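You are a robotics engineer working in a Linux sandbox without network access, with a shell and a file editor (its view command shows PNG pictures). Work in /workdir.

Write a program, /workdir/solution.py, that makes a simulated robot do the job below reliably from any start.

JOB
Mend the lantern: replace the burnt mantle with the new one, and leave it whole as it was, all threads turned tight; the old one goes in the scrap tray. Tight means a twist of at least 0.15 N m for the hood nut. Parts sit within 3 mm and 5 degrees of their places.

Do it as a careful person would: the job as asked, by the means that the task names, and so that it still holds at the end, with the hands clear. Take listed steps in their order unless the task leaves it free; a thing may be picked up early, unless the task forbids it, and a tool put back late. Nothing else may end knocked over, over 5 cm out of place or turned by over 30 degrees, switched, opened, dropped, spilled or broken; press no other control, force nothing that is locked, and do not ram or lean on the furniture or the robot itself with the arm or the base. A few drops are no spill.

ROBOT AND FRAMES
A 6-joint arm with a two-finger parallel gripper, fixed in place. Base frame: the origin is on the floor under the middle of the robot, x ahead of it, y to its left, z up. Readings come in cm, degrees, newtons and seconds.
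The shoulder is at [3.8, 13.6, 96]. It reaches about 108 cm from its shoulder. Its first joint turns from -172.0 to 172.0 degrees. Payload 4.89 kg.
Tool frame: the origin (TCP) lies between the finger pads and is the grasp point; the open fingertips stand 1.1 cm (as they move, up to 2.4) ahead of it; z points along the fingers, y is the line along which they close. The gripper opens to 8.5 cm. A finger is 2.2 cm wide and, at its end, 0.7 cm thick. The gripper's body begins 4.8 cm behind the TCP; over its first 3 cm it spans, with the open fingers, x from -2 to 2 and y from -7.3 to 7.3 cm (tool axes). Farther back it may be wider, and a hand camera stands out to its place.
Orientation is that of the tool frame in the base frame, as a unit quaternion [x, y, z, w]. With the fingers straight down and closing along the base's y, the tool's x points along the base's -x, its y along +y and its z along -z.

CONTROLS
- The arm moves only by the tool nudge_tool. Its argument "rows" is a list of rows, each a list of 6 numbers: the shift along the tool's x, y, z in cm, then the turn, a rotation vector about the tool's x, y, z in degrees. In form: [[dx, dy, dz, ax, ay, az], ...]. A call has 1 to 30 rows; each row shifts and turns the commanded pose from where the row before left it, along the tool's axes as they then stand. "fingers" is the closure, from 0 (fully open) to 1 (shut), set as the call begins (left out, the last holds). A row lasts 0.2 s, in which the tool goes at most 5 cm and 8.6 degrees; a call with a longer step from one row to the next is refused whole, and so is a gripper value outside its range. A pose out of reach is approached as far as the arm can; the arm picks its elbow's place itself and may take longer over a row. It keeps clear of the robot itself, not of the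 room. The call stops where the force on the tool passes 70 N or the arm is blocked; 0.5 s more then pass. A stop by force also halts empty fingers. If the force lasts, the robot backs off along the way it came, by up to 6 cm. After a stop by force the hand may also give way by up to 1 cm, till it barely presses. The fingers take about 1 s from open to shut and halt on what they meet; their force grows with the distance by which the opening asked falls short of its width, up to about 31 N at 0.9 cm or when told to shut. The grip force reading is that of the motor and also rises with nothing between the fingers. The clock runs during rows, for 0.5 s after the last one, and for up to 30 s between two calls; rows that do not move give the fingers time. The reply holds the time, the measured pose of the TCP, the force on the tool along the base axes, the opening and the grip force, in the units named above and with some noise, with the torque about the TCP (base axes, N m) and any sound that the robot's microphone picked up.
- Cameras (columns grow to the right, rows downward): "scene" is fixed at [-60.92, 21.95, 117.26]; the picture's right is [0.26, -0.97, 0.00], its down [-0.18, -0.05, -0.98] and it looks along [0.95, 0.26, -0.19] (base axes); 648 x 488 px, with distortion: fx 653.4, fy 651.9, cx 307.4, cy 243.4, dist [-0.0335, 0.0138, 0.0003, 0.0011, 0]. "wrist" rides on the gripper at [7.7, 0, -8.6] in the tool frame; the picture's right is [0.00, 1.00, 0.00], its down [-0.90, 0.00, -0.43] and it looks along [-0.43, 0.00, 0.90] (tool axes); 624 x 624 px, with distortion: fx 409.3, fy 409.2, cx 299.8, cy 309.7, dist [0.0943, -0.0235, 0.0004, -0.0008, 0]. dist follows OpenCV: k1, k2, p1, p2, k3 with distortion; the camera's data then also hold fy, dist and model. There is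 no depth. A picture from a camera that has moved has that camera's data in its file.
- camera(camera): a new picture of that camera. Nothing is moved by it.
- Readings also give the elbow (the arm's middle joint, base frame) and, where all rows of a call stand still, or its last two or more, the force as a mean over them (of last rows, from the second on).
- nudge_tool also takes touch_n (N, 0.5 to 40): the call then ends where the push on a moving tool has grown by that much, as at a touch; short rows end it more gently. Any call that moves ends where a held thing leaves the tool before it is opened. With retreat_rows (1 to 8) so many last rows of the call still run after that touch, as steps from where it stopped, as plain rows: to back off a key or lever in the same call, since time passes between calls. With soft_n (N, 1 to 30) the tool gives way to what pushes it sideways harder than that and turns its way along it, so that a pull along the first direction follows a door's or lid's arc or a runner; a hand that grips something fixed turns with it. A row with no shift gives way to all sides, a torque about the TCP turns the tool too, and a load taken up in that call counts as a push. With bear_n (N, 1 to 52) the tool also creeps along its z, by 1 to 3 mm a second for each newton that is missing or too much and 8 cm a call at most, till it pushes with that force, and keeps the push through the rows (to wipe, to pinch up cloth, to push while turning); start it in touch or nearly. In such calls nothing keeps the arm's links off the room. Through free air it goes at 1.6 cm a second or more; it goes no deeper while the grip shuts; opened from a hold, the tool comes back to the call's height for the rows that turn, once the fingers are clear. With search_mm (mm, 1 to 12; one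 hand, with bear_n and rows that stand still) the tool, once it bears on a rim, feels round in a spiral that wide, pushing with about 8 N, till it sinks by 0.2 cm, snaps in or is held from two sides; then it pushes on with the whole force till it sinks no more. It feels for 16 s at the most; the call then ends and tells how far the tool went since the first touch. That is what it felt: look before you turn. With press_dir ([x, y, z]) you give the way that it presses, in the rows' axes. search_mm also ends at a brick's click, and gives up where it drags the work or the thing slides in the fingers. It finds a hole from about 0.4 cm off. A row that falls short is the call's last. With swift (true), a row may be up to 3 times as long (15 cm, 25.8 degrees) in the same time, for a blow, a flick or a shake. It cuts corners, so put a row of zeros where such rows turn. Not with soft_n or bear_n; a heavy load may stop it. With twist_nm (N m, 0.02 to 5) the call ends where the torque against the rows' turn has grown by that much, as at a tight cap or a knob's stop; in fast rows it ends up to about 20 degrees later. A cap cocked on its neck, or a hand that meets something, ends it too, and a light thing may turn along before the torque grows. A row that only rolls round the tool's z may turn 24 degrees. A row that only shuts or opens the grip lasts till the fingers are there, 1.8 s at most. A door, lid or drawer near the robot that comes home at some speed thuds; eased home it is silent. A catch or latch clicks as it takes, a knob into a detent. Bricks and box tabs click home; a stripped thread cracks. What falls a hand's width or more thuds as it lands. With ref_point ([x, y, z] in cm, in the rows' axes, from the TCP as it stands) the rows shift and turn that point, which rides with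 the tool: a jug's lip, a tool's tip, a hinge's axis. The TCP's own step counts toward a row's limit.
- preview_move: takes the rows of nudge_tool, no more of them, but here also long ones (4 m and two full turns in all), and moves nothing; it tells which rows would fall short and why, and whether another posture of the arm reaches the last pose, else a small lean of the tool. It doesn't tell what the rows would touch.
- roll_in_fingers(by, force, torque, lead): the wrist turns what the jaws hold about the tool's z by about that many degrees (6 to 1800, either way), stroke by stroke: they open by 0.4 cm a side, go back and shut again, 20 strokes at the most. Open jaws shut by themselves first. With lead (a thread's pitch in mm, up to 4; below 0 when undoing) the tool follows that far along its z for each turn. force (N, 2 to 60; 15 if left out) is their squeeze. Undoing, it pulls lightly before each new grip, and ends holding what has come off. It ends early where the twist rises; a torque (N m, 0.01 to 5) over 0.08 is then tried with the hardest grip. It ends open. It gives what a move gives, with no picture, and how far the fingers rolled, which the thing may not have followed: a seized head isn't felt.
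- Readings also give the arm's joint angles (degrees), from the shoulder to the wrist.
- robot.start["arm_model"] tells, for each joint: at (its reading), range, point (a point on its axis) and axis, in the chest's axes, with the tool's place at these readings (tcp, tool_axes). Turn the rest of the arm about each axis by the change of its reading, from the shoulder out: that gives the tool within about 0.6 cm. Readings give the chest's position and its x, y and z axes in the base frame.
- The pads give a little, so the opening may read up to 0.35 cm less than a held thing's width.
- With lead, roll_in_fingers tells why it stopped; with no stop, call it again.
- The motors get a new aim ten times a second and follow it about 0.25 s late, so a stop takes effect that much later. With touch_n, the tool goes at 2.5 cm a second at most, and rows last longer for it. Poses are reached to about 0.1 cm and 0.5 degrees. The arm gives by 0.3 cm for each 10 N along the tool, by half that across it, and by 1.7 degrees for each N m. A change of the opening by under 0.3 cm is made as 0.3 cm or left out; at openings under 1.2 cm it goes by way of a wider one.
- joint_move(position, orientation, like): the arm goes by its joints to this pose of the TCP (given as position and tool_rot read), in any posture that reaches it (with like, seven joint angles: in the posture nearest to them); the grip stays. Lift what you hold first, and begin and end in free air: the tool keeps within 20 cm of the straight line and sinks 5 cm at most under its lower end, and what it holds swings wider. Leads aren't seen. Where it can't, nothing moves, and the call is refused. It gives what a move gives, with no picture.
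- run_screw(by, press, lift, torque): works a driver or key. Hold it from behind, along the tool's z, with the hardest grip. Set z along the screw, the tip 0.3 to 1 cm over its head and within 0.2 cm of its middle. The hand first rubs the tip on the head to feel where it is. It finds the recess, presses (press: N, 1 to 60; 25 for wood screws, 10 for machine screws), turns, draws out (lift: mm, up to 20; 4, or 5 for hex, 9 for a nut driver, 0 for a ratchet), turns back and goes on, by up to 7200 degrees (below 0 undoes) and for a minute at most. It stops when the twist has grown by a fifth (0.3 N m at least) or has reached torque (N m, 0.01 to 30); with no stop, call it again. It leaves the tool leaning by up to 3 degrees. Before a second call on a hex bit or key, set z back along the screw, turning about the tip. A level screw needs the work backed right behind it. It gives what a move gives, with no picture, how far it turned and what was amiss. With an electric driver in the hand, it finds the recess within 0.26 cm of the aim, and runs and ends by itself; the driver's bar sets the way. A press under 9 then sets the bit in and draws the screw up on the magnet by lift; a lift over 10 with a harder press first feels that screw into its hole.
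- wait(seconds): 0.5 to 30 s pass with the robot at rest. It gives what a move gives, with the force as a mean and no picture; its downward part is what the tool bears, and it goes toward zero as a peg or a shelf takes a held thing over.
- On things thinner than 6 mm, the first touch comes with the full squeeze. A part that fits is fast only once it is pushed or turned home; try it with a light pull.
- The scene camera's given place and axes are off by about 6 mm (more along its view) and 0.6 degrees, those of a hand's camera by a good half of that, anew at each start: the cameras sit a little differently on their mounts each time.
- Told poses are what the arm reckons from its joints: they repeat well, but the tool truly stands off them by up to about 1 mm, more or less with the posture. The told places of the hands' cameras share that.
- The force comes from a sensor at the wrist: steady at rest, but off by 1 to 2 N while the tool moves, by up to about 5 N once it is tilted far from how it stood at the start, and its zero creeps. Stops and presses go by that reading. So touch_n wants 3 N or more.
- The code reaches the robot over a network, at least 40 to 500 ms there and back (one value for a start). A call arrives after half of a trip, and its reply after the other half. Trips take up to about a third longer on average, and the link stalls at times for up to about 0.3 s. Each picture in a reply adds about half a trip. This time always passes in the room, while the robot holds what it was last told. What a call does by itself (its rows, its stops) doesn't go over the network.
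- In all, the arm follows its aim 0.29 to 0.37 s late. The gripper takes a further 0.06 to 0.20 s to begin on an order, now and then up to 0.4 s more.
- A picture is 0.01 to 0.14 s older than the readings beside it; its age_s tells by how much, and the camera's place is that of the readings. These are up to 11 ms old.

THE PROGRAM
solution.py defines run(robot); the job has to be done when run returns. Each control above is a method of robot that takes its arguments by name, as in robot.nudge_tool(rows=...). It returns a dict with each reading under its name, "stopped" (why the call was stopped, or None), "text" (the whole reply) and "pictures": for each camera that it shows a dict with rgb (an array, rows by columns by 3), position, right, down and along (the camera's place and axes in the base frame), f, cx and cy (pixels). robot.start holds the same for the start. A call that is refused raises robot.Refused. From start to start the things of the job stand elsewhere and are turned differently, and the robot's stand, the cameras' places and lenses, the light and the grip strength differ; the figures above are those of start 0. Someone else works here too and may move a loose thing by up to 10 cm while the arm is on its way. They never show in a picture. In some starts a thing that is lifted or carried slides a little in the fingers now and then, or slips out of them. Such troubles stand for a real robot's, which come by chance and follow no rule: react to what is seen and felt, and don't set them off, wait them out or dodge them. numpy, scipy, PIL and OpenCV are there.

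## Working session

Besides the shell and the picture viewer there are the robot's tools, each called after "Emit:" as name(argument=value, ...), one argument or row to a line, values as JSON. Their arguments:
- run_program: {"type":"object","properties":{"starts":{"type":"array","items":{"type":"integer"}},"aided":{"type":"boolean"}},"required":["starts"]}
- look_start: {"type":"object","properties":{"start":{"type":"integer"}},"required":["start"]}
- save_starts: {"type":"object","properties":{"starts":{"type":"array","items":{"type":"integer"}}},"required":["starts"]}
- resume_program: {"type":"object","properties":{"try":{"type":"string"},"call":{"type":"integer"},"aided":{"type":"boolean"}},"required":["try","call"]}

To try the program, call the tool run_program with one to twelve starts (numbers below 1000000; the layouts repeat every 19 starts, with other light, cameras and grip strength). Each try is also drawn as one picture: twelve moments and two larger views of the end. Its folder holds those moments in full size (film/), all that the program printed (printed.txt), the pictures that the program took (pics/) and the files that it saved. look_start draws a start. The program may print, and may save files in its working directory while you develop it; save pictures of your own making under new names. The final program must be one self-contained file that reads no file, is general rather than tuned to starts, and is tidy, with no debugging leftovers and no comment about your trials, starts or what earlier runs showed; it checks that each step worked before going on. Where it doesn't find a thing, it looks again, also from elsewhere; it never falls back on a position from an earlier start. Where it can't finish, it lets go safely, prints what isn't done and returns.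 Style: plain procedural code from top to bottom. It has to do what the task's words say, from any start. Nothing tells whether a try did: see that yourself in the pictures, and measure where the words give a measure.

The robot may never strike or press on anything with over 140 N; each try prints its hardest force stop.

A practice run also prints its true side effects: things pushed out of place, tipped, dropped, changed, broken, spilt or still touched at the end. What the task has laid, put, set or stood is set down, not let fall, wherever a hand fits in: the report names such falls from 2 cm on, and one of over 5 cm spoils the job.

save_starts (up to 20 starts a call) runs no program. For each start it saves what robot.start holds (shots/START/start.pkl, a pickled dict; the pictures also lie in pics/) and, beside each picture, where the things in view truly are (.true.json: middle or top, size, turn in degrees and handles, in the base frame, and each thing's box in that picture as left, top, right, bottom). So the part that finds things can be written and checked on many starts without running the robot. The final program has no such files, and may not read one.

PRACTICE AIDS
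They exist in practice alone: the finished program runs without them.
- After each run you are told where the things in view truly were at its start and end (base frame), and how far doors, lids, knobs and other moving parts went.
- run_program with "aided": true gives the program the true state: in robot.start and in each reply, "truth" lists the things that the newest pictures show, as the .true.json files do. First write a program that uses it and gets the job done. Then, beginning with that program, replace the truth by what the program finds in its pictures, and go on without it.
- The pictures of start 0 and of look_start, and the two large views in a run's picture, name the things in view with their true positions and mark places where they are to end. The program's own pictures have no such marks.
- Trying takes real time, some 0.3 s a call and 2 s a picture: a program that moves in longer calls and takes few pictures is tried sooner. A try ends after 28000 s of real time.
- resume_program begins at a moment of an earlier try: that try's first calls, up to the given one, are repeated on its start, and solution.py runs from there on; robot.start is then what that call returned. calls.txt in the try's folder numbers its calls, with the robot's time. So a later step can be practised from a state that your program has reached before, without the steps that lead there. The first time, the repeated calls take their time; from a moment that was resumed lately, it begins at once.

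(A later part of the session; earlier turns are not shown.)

Emit:
run_program(
  starts=[332,333,334,335,336,337,338,339,340,341,342,343],
)

```text
start 332: the program ran to its end; ended at 691 s after 357 calls; force stops 0; side effects: none; picture: runs/049_start332/film.png
truly, at the start (base frame, cm): new mantle middle [9.5, 67.7, 75.8], turned 92.0 degrees; glass globe middle [38.0, 73.5, 84.1], turned 0.0 degrees; lantern hood middle [38.0, 73.5, 90.3], turned 0.0 degrees; hood nut middle [38.0, 73.5, 92.8], turned 0.0 degrees; burnt mantle middle [38.0, 73.5, 83.6], turned 0.0 degrees; scrap top [60.0, 68.5, 73.9], turned 0.0 degrees
truly, at the end (base frame, cm): new mantle middle [38.1, 73.7, 83.6], turned 98.0 degrees; glass globe middle [38.1, 73.7, 84.1], turned -2.0 degrees; lantern hood middle [38.0, 73.7, 90.3], turned -4.0 degrees; hood nut middle [38.1, 73.7, 92.8], turned 106.0 degrees; burnt mantle middle [60.0, 68.4, 76.2], turned -1.0 degrees; scrap top [60.0, 68.5, 73.9], turned 0.0 degrees; lantern base middle [38.1, 73.7, 83.3], turned -3.0 degrees; mending board middle [38.0, 73.5, 72.7], turned 0.0 degrees; scrap tray middle [60.0, 68.5, 75.0], turned 0.0 degrees
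208 s: the hood nut is on the board.
243 s: the hood is on the board.
279 s: the heat cap is on the board.
316 s: the globe is on the board.
366 s: the burnt mantle is in the tray.
418 s: the new mantle is on the rod.
468 s: the globe is on the rod.
509 s: the heat cap is on the rod.
549 s: the hood is on the rod.
The nut is tight with 0.28 N m, +0.01 cm from its first height.
689 s: the hood nut is on the rod.
The lantern is mended.

start 333: the program ran to its end; ended at 702 s after 371 calls; force stops 0; side effects: none; picture: runs/049_start333/film.png
truly, at the start (base frame, cm): new mantle middle [19.2, 83.1, 75.8], turned -40.0 degrees; glass globe middle [33.0, 78.5, 84.1], turned 0.0 degrees; lantern hood middle [33.0, 78.5, 90.3], turned 0.0 degrees; hood nut middle [33.0, 78.5, 92.8], turned 0.0 degrees; burnt mantle middle [33.0, 78.5, 83.6], turned 0.0 degrees; scrap top [55.0, 73.5, 73.9], turned 0.0 degrees
truly, at the end (base frame, cm): new mantle middle [32.9, 78.5, 83.6], turned -40.0 degrees; glass globe middle [32.9, 78.4, 84.1], turned 0.0 degrees; lantern hood middle [33.0, 78.5, 90.3], turned -5.0 degrees; hood nut middle [33.0, 78.5, 92.8], turned -17.0 degrees; burnt mantle middle [54.9, 73.3, 76.2], turned -1.0 degrees; scrap top [55.0, 73.5, 73.9], turned 0.0 degrees; lantern base middle [33.0, 78.5, 83.3], turned 0.0 degrees; mending board middle [33.0, 78.5, 72.7], turned 0.0 degrees; scrap tray middle [55.0, 73.5, 75.0], turned 0.0 degrees
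201 s: the hood nut is on the board.
234 s: the hood is on the board.
265 s: the heat cap is on the board.
300 s: the globe is on the board.
347 s: the burnt mantle is in the tray.
390 s: the new mantle is on the rod.
432 s: the globe is on the rod.
471 s: the heat cap is on the rod.
487 s: starting over with the hood: it slipped out of the fingers.
550 s: the hood is on the rod.
The nut is tight with 0.29 N m, +0.02 cm from its first height.
701 s: the hood nut is on the rod.
The lantern is mended.

start 334: the program ran to its end; ended at 671 s after 351 calls; force stops 0; side effects: none; picture: runs/049_start334/film.png
truly, at the start (base frame, cm): new mantle middle [17.7, 53.9, 75.8], turned -120.0 degrees; glass globe middle [43.0, 58.5, 84.1], turned 0.0 degrees; heat cap middle [43.0, 58.5, 88.6], turned 0.0 degrees; lantern hood middle [43.0, 58.5, 90.3], turned 0.0 degrees; hood nut middle [43.0, 58.5, 92.8], turned 0.0 degrees; burnt mantle middle [43.0, 58.5, 83.6], turned 0.0 degrees; scrap top [65.0, 53.5, 73.9], turned 0.0 degrees
truly, at the end (base frame, cm): new mantle middle [43.0, 58.4, 83.6], turned -121.0 degrees; glass globe middle [43.1, 58.5, 84.1], turned 0.0 degrees; heat cap middle [43.0, 58.4, 88.6], turned 15.0 degrees; lantern hood middle [43.1, 58.4, 90.3], turned 0.0 degrees; hood nut middle [43.0, 58.5, 92.8], turned 100.0 degrees; burnt mantle middle [65.0, 53.6, 76.2], turned 0.0 degrees; scrap top [65.0, 53.5, 73.9], turned 0.0 degrees; lantern base middle [43.0, 58.5, 83.3], turned 0.0 degrees; mending board middle [43.0, 58.5, 72.7], turned 0.0 degrees; scrap tray middle [65.0, 53.5, 75.0], turned 0.0 degrees
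212 s: the hood nut is on the board.
244 s: the hood is on the board.
276 s: the heat cap is on the board.
313 s: the globe is on the board.
360 s: the burnt mantle is in the tray.
407 s: the new mantle is on the rod.
456 s: the globe is on the rod.
495 s: the heat cap is on the rod.
534 s: the hood is on the rod.
The nut is tight with 0.31 N m, +0.02 cm from its first height.
669 s: the hood nut is on the rod.
The lantern is mended.

start 335: the program ran to its end; ended at 721 s after 353 calls; force stops 0; side effects: none; picture: runs/049_start335/film.png
truly, at the start (base frame, cm): new mantle middle [8.2, 58.4, 75.8], turned -115.0 degrees; glass globe middle [33.0, 68.5, 84.1], turned 0.0 degrees; lantern hood middle [33.0, 68.5, 90.3], turned 0.0 degrees; hood nut middle [33.0, 68.5, 92.8], turned 0.0 degrees; burnt mantle middle [33.0, 68.5, 83.6], turned 0.0 degrees; scrap top [55.0, 63.5, 73.9], turned 0.0 degrees; lantern base middle [33.0, 68.5, 83.3], turned 0.0 degrees; mending board middle [33.0, 68.5, 72.7], turned 0.0 degrees
truly, at the end (base frame, cm): new mantle middle [33.1, 68.4, 83.6], turned -114.0 degrees; glass globe middle [33.0, 68.4, 84.1], turned 0.0 degrees; lantern hood middle [33.0, 68.4, 90.3], turned 0.0 degrees; hood nut middle [33.0, 68.4, 92.8], turned -113.0 degrees; burnt mantle middle [54.8, 63.4, 76.2], turned -3.0 degrees; scrap top [55.0, 63.5, 73.9], turned 0.0 degrees; lantern base middle [33.0, 68.4, 83.3], turned 0.0 degrees; mending board middle [33.0, 68.5, 72.7], turned 0.0 degrees; scrap tray middle [55.0, 63.5, 75.0], turned 0.0 degrees
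234 s: the hood nut is on the board.
275 s: the hood is on the board.
310 s: the heat cap is on the board.
349 s: the globe is on the board.
401 s: the burnt mantle is in the tray.
449 s: the new mantle is on the rod.
497 s: the globe is on the rod.
535 s: the heat cap is on the rod.
574 s: the hood is on the rod.
The nut is tight with 0.30 N m, +0.01 cm from its first height.
719 s: the hood nut is on the rod.
The lantern is mended.

start 336: the program ran to its end; ended at 803 s after 356 calls; force stops 0; side effects: none; picture: runs/049_start336/film.png
truly, at the start (base frame, cm): new mantle middle [12.0, 74.8, 75.8], turned 130.0 degrees; glass globe middle [28.0, 68.5, 84.1], turned 0.0 degrees; lantern hood middle [28.0, 68.5, 90.3], turned 0.0 degrees; hood nut middle [28.0, 68.5, 92.8], turned 0.0 degrees; burnt mantle middle [28.0, 68.5, 83.6], turned 0.0 degrees; scrap top [50.0, 63.5, 73.9], turned 0.0 degrees
truly, at the end (base frame, cm): new mantle middle [27.8, 68.5, 83.6], turned 131.0 degrees; glass globe middle [27.8, 68.5, 84.1], turned 1.0 degrees; lantern hood middle [27.8, 68.5, 90.3], turned 0.0 degrees; hood nut middle [27.9, 68.5, 92.8], turned 117.0 degrees; burnt mantle middle [50.2, 63.5, 76.2], turned 0.0 degrees; scrap top [50.0, 63.5, 73.9], turned 0.0 degrees; lantern base middle [27.9, 68.5, 83.3], turned 1.0 degrees; mending board middle [28.0, 68.5, 72.7], turned 0.0 degrees; scrap tray middle [50.0, 63.5, 75.0], turned 0.0 degrees
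246 s: the hood nut is on the board.
288 s: the hood is on the board.
330 s: the heat cap is on the board.
372 s: the globe is on the board.
430 s: the burnt mantle is in the tray.
486 s: the new mantle is on the rod.
542 s: the globe is on the rod.
587 s: the heat cap is on the rod.
636 s: the hood is on the rod.
The nut is tight with 0.28 N m, -0.01 cm from its first height.
802 s: the hood nut is on the rod.
The lantern is mended.

start 337: the program ran to its end; ended at 821 s after 387 calls; force stops 0; side effects: none; picture: runs/049_start337/film.png
truly, at the start (base frame, cm): new mantle middle [11.2, 59.5, 75.8], turned -78.0 degrees; glass globe middle [33.0, 58.5, 84.1], turned 0.0 degrees; lantern hood middle [33.0, 58.5, 90.3], turned 0.0 degrees; hood nut middle [33.0, 58.5, 92.8], turned 0.0 degrees; burnt mantle middle [33.0, 58.5, 83.6], turned 0.0 degrees; scrap top [55.0, 53.5, 73.9], turned 0.0 degrees
truly, at the end (base frame, cm): new mantle middle [32.9, 58.6, 83.6], turned -80.0 degrees; glass globe middle [32.9, 58.6, 84.1], turned 2.0 degrees; lantern hood middle [32.9, 58.7, 90.3], turned -4.0 degrees; hood nut middle [32.9, 58.6, 92.8], turned 107.0 degrees; burnt mantle middle [54.9, 53.5, 76.2], turned -1.0 degrees; scrap top [55.0, 53.5, 73.9], turned 0.0 degrees; lantern base middle [32.9, 58.6, 83.3], turned -2.0 degrees; mending board middle [33.0, 58.5, 72.7], turned 0.0 degrees; scrap tray middle [55.0, 53.5, 75.0], turned 0.0 degrees
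232 s: the hood nut is on the board.
268 s: the hood is on the board.
306 s: the heat cap is on the board.
350 s: the globe is on the board.
403 s: the burnt mantle is in the tray.
460 s: the new mantle is on the rod.
478 s: starting over with the globe: it slipped out of the fingers.
566 s: the globe is on the rod.
611 s: the heat cap is on the rod.
653 s: the hood is on the rod.
The nut is tight with 0.29 N m, -0.01 cm from its first height.
819 s: the hood nut is on the rod.
The lantern is mended.

start 338: the program ran to its end; ended at 699 s after 361 calls; force stops 0; side effects: none; picture: runs/049_start338/film.png
truly, at the start (base frame, cm): new mantle middle [34.5, 61.9, 75.8], turned -171.0 degrees; glass globe middle [48.0, 63.5, 84.1], turned 0.0 degrees; lantern hood middle [48.0, 63.5, 90.3], turned 0.0 degrees; hood nut middle [48.0, 63.5, 92.8], turned 0.0 degrees; burnt mantle middle [48.0, 63.5, 83.6], turned 0.0 degrees; scrap top [70.0, 58.5, 73.9], turned 0.0 degrees
truly, at the end (base frame, cm): new mantle middle [48.0, 63.5, 83.6], turned -170.0 degrees; glass globe middle [48.1, 63.6, 84.1], turned 1.0 degrees; lantern hood middle [48.0, 63.5, 90.3], turned -1.0 degrees; hood nut middle [48.0, 63.5, 92.8], turned -126.0 degrees; burnt mantle middle [70.0, 58.5, 76.2], turned 0.0 degrees; scrap top [70.0, 58.5, 73.9], turned 0.0 degrees; lantern base middle [48.0, 63.5, 83.3], turned 0.0 degrees; mending board middle [48.0, 63.5, 72.7], turned 0.0 degrees; scrap tray middle [70.0, 58.5, 75.0], turned 0.0 degrees
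218 s: the hood nut is on the board.
252 s: the hood is on the board.
289 s: the heat cap is on the board.
327 s: the globe is on the board.
375 s: the burnt mantle is in the tray.
421 s: the new mantle is on the rod.
470 s: the globe is on the rod.
510 s: the heat cap is on the rod.
550 s: the hood is on the rod.
The nut is tight with 0.30 N m, -0.02 cm from its first height.
698 s: the hood nut is on the rod.
The lantern is mended.

start 339: the program ran to its end; ended at 684 s after 364 calls; force stops 0; side effects: none; picture: runs/049_start339/film.png
truly, at the start (base frame, cm): new mantle middle [19.6, 67.7, 75.8], turned -175.0 degrees; glass globe middle [43.0, 63.5, 84.1], turned 0.0 degrees; lantern hood middle [43.0, 63.5, 90.3], turned 0.0 degrees; hood nut middle [43.0, 63.5, 92.8], turned 0.0 degrees; burnt mantle middle [43.0, 63.5, 83.6], turned 0.0 degrees; scrap top [65.0, 58.5, 73.9], turned 0.0 degrees
truly, at the end (base frame, cm): new mantle middle [43.1, 63.6, 83.6], turned -175.0 degrees; glass globe middle [43.0, 63.6, 84.1], turned 0.0 degrees; lantern hood middle [43.0, 63.6, 90.3], turned 0.0 degrees; hood nut middle [43.0, 63.5, 92.8], turned 104.0 degrees; burnt mantle middle [65.1, 58.5, 76.2], turned 0.0 degrees; scrap top [65.0, 58.5, 73.9], turned 0.0 degrees; lantern base middle [43.0, 63.5, 83.3], turned 0.0 degrees; mending board middle [43.0, 63.5, 72.7], turned 0.0 degrees; scrap tray middle [65.0, 58.5, 75.0], turned 0.0 degrees
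215 s: the hood nut is on the board.
247 s: the hood is on the board.
282 s: the heat cap is on the board.
320 s: the globe is on the board.
366 s: the burnt mantle is in the tray.
418 s: the new mantle is on the rod.
468 s: the globe is on the rod.
507 s: the heat cap is on the rod.
542 s: the hood is on the rod.
The nut is tight with 0.32 N m, -0.01 cm from its first height.
682 s: the hood nut is on the rod.
The lantern is mended.

start 340: the program ran to its end; ended at 654 s after 349 calls; force stops 0; side effects: none; picture: runs/049_start340/film.png
truly, at the start (base frame, cm): new mantle middle [15.1, 65.4, 75.8], turned -147.0 degrees; glass globe middle [43.0, 73.5, 84.1], turned 0.0 degrees; lantern hood middle [43.0, 73.5, 90.3], turned 0.0 degrees; hood nut middle [43.0, 73.5, 92.8], turned 0.0 degrees; burnt mantle middle [43.0, 73.5, 83.6], turned 0.0 degrees; scrap top [65.0, 68.5, 73.9], turned 0.0 degrees
truly, at the end (base frame, cm): new mantle middle [43.0, 73.4, 83.6], turned -150.0 degrees; glass globe middle [43.1, 73.4, 84.1], turned 5.0 degrees; lantern hood middle [43.1, 73.5, 90.3], turned -4.0 degrees; hood nut middle [43.1, 73.4, 92.8], turned 104.0 degrees; burnt mantle middle [65.1, 68.6, 76.2], turned 0.0 degrees; scrap top [65.0, 68.5, 73.9], turned 0.0 degrees; lantern base middle [43.1, 73.4, 83.3], turned -1.0 degrees; mending board middle [43.0, 73.5, 72.7], turned 0.0 degrees; scrap tray middle [65.0, 68.5, 75.0], turned 0.0 degrees
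204 s: the hood nut is on the board.
233 s: the hood is on the board.
264 s: the heat cap is on the board.
302 s: the globe is on the board.
353 s: the burnt mantle is in the tray.
399 s: the new mantle is on the rod.
444 s: the globe is on the rod.
484 s: the heat cap is on the rod.
515 s: the hood is on the rod.
The nut is tight with 0.29 N m, +0.01 cm from its first height.
652 s: the hood nut is on the rod.
The lantern is mended.

start 341: the program ran to its end; ended at 714 s after 372 calls; force stops 0; side effects: none; picture: runs/049_start341/film.png
truly, at the start (base frame, cm): new mantle middle [7.8, 71.4, 75.8], turned -87.0 degrees; glass globe middle [28.0, 68.5, 84.1], turned 0.0 degrees; lantern hood middle [28.0, 68.5, 90.3], turned 0.0 degrees; hood nut middle [28.0, 68.5, 92.8], turned 0.0 degrees; burnt mantle middle [28.0, 68.5, 83.6], turned 0.0 degrees; scrap top [50.0, 63.5, 73.9], turned 0.0 degrees
truly, at the end (base frame, cm): new mantle middle [28.1, 68.5, 83.6], turned -86.0 degrees; glass globe middle [28.0, 68.5, 84.1], turned 0.0 degrees; lantern hood middle [28.0, 68.5, 90.3], turned -1.0 degrees; hood nut middle [28.0, 68.5, 92.8], turned 113.0 degrees; burnt mantle middle [49.8, 63.5, 76.2], turned 0.0 degrees; scrap top [50.0, 63.5, 73.9], turned 0.0 degrees; lantern base middle [28.0, 68.5, 83.3], turned 0.0 degrees; mending board middle [28.0, 68.5, 72.7], turned 0.0 degrees; scrap tray middle [50.0, 63.5, 75.0], turned 0.0 degrees
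211 s: the hood nut is on the board.
246 s: the hood is on the board.
279 s: the heat cap is on the board.
319 s: the globe is on the board.
367 s: the burnt mantle is in the tray.
429 s: the new mantle is on the rod.
478 s: the globe is on the rod.
520 s: the heat cap is on the rod.
561 s: the hood is on the rod.
The nut is tight with 0.30 N m, +0.00 cm from its first height.
712 s: the hood nut is on the rod.
The lantern is mended.

start 342: the program ran to its end; ended at 868 s after 415 calls; force stops 0; side effects: none; picture: runs/049_start342/film.png
truly, at the start (base frame, cm): new mantle middle [34.4, 69.2, 75.8], turned -99.0 degrees; glass globe middle [48.0, 68.5, 84.1], turned 0.0 degrees; heat cap middle [48.0, 68.5, 88.6], turned 0.0 degrees; lantern hood middle [48.0, 68.5, 90.3], turned 0.0 degrees; hood nut middle [48.0, 68.5, 92.8], turned 0.0 degrees; burnt mantle middle [48.0, 68.5, 83.6], turned 0.0 degrees; scrap top [70.0, 63.5, 73.9], turned 0.0 degrees
truly, at the end (base frame, cm): new mantle middle [47.8, 68.6, 83.6], turned -98.0 degrees; glass globe middle [47.9, 68.6, 84.1], turned 3.0 degrees; heat cap middle [47.9, 68.6, 88.6], turned -10.0 degrees; lantern hood middle [47.9, 68.6, 90.3], turned 8.0 degrees; hood nut middle [47.9, 68.5, 92.8], turned 102.0 degrees; burnt mantle middle [70.1, 63.5, 76.2], turned 0.0 degrees; scrap top [70.0, 63.5, 73.9], turned 0.0 degrees; lantern base middle [47.9, 68.5, 83.3], turned 0.0 degrees; mending board middle [48.0, 68.5, 72.7], turned 0.0 degrees; scrap tray middle [70.0, 63.5, 75.0], turned 0.0 degrees
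232 s: the hood nut is on the board.
271 s: the hood is on the board.
310 s: the heat cap is on the board.
354 s: the globe is on the board.
406 s: the burnt mantle is in the tray.
458 s: the new mantle is on the rod.
479 s: starting over with the globe: it slipped out of the fingers.
562 s: the globe is on the rod.
603 s: the heat cap is on the rod.
627 s: starting over with the hood: it slipped out of the fingers.
699 s: the hood is on the rod.
The nut is tight with 0.30 N m, +0.03 cm from its first height.
866 s: the hood nut is on the rod.
The lantern is mended.

start 343: the program ran to its end; ended at 796 s after 435 calls; force stops 0; side effects: none; picture: runs/049_start343/film.png
truly, at the start (base frame, cm): new mantle middle [16.2, 77.5, 75.8], turned -122.0 degrees; glass globe middle [28.0, 73.5, 84.1], turned 0.0 degrees; lantern hood middle [28.0, 73.5, 90.3], turned 0.0 degrees; hood nut middle [28.0, 73.5, 92.8], turned 0.0 degrees; burnt mantle middle [28.0, 73.5, 83.6], turned 0.0 degrees; scrap top [50.0, 68.5, 73.9], turned 0.0 degrees
truly, at the end (base frame, cm): new mantle middle [28.0, 73.7, 83.6], turned -127.0 degrees; glass globe middle [28.0, 73.7, 84.1], turned -1.0 degrees; lantern hood middle [28.0, 73.7, 90.3], turned 0.0 degrees; hood nut middle [28.0, 73.6, 92.8], turned -18.0 degrees; burnt mantle middle [50.1, 68.5, 76.2], turned 1.0 degrees; scrap top [50.0, 68.5, 73.9], turned 0.0 degrees; lantern base middle [28.0, 73.6, 83.3], turned 0.0 degrees; mending board middle [28.0, 73.5, 72.7], turned 0.0 degrees; scrap tray middle [50.0, 68.5, 75.0], turned 0.0 degrees
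220 s: the hood nut is on the board.
251 s: the hood is on the board.
272 s: starting over with the heat cap: it slipped out of the fingers.
345 s: the heat cap is on the board.
381 s: the globe is on the board.
428 s: the burnt mantle is in the tray.
476 s: the new mantle is on the rod.
522 s: the globe is on the rod.
540 s: starting over with the heat cap: it slipped out of the fingers.
617 s: the heat cap is on the rod.
655 s: the hood is on the rod.
The nut is tight with 0.29 N m, -0.01 cm from its first height.
795 s: the hood nut is on the rod.
The lantern is mended.
```

View /workdir/runs/049_start342/film.png

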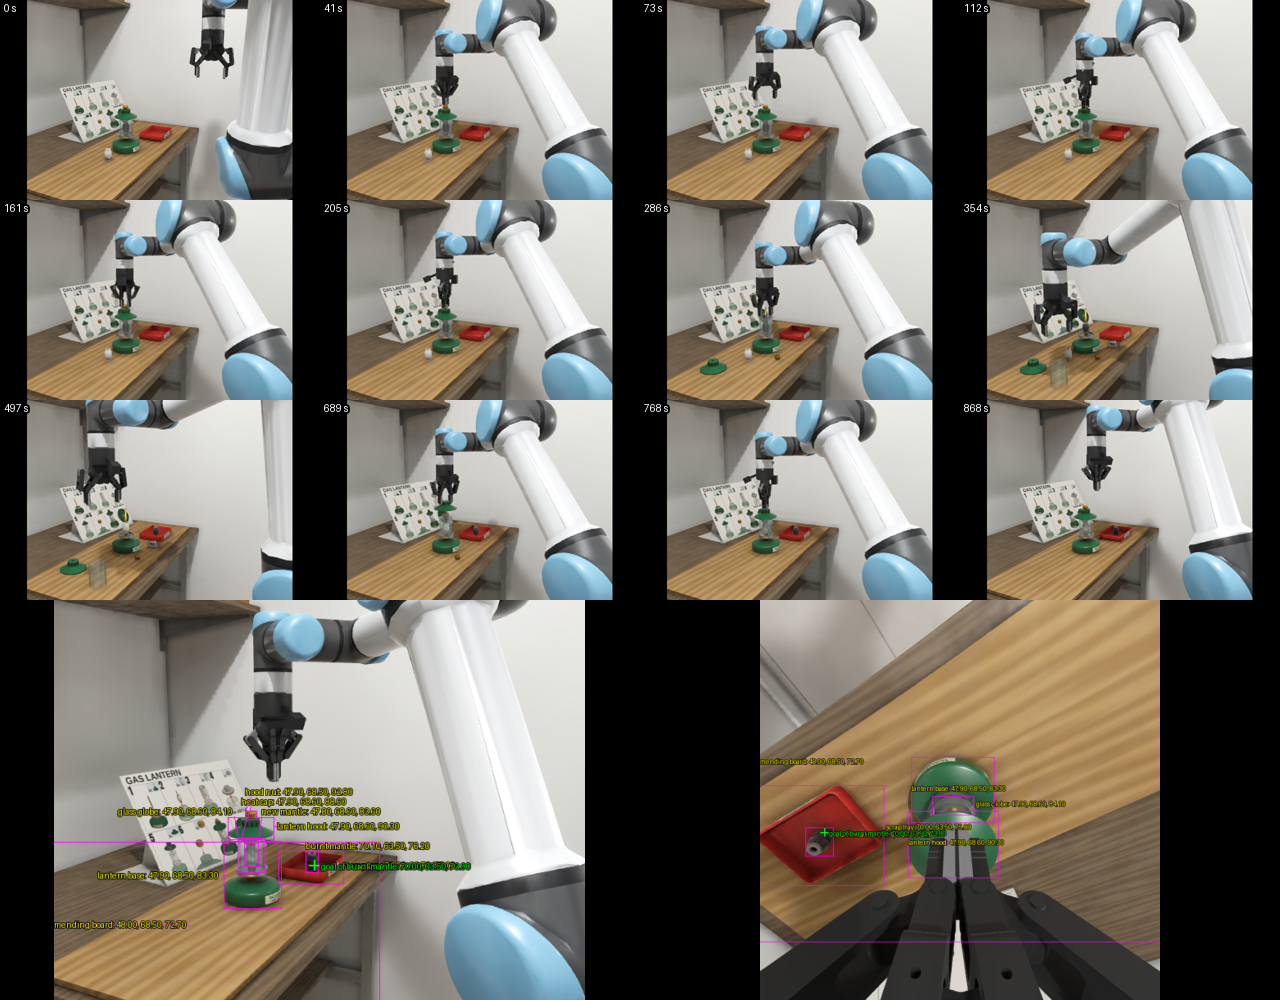

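```bash
cd /workdir; cmp solution.py runs/049_start343/solution.py && cmp solution.py runs/047_start310/solution.py && echo "same file in all three batches"; grep -nE "open\(|pickle|imwrite|\.save\(|truth|aided|sleep|^import|^from" solution.py; awk 'length>120' solution.py | wc -l; echo slips; grep -c "slipped" runs/04[789]_start*/printed.txt | grep -v ":0"; echo moved; grep -c "isn't where" runs/04[789]_start*/printed.txt | grep -v ":0"; echo twist; grep -ho "tight with [0-9.]*" runs/04[789]_start*/printed.txt | sort | uniq -c; grep -l "The lantern is mended" runs/04[789]_start*/printed.txt | wc -l
```

```text
same file in all three batches
5:import cv2
6:import numpy as np
7:from scipy.optimize import least_squares
8:from scipy.spatial.transform import Rotation as Rot
0
slips
runs/047_start315/printed.txt:2
runs/047_start319/printed.txt:1
runs/049_start333/printed.txt:1
runs/049_start337/printed.txt:1
runs/049_start342/printed.txt:2
runs/049_start343/printed.txt:2
moved
runs/047_start310/printed.txt:1
runs/047_start315/printed.txt:1
runs/047_start317/printed.txt:1
runs/048_start323/printed.txt:1
runs/048_start328/printed.txt:1
twist
     10 tight with 0.28
      8 tight with 0.29
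      7 tight with 0.30
      5 tight with 0.31
      3 tight with 0.32
      1 tight with 0.33
34
```

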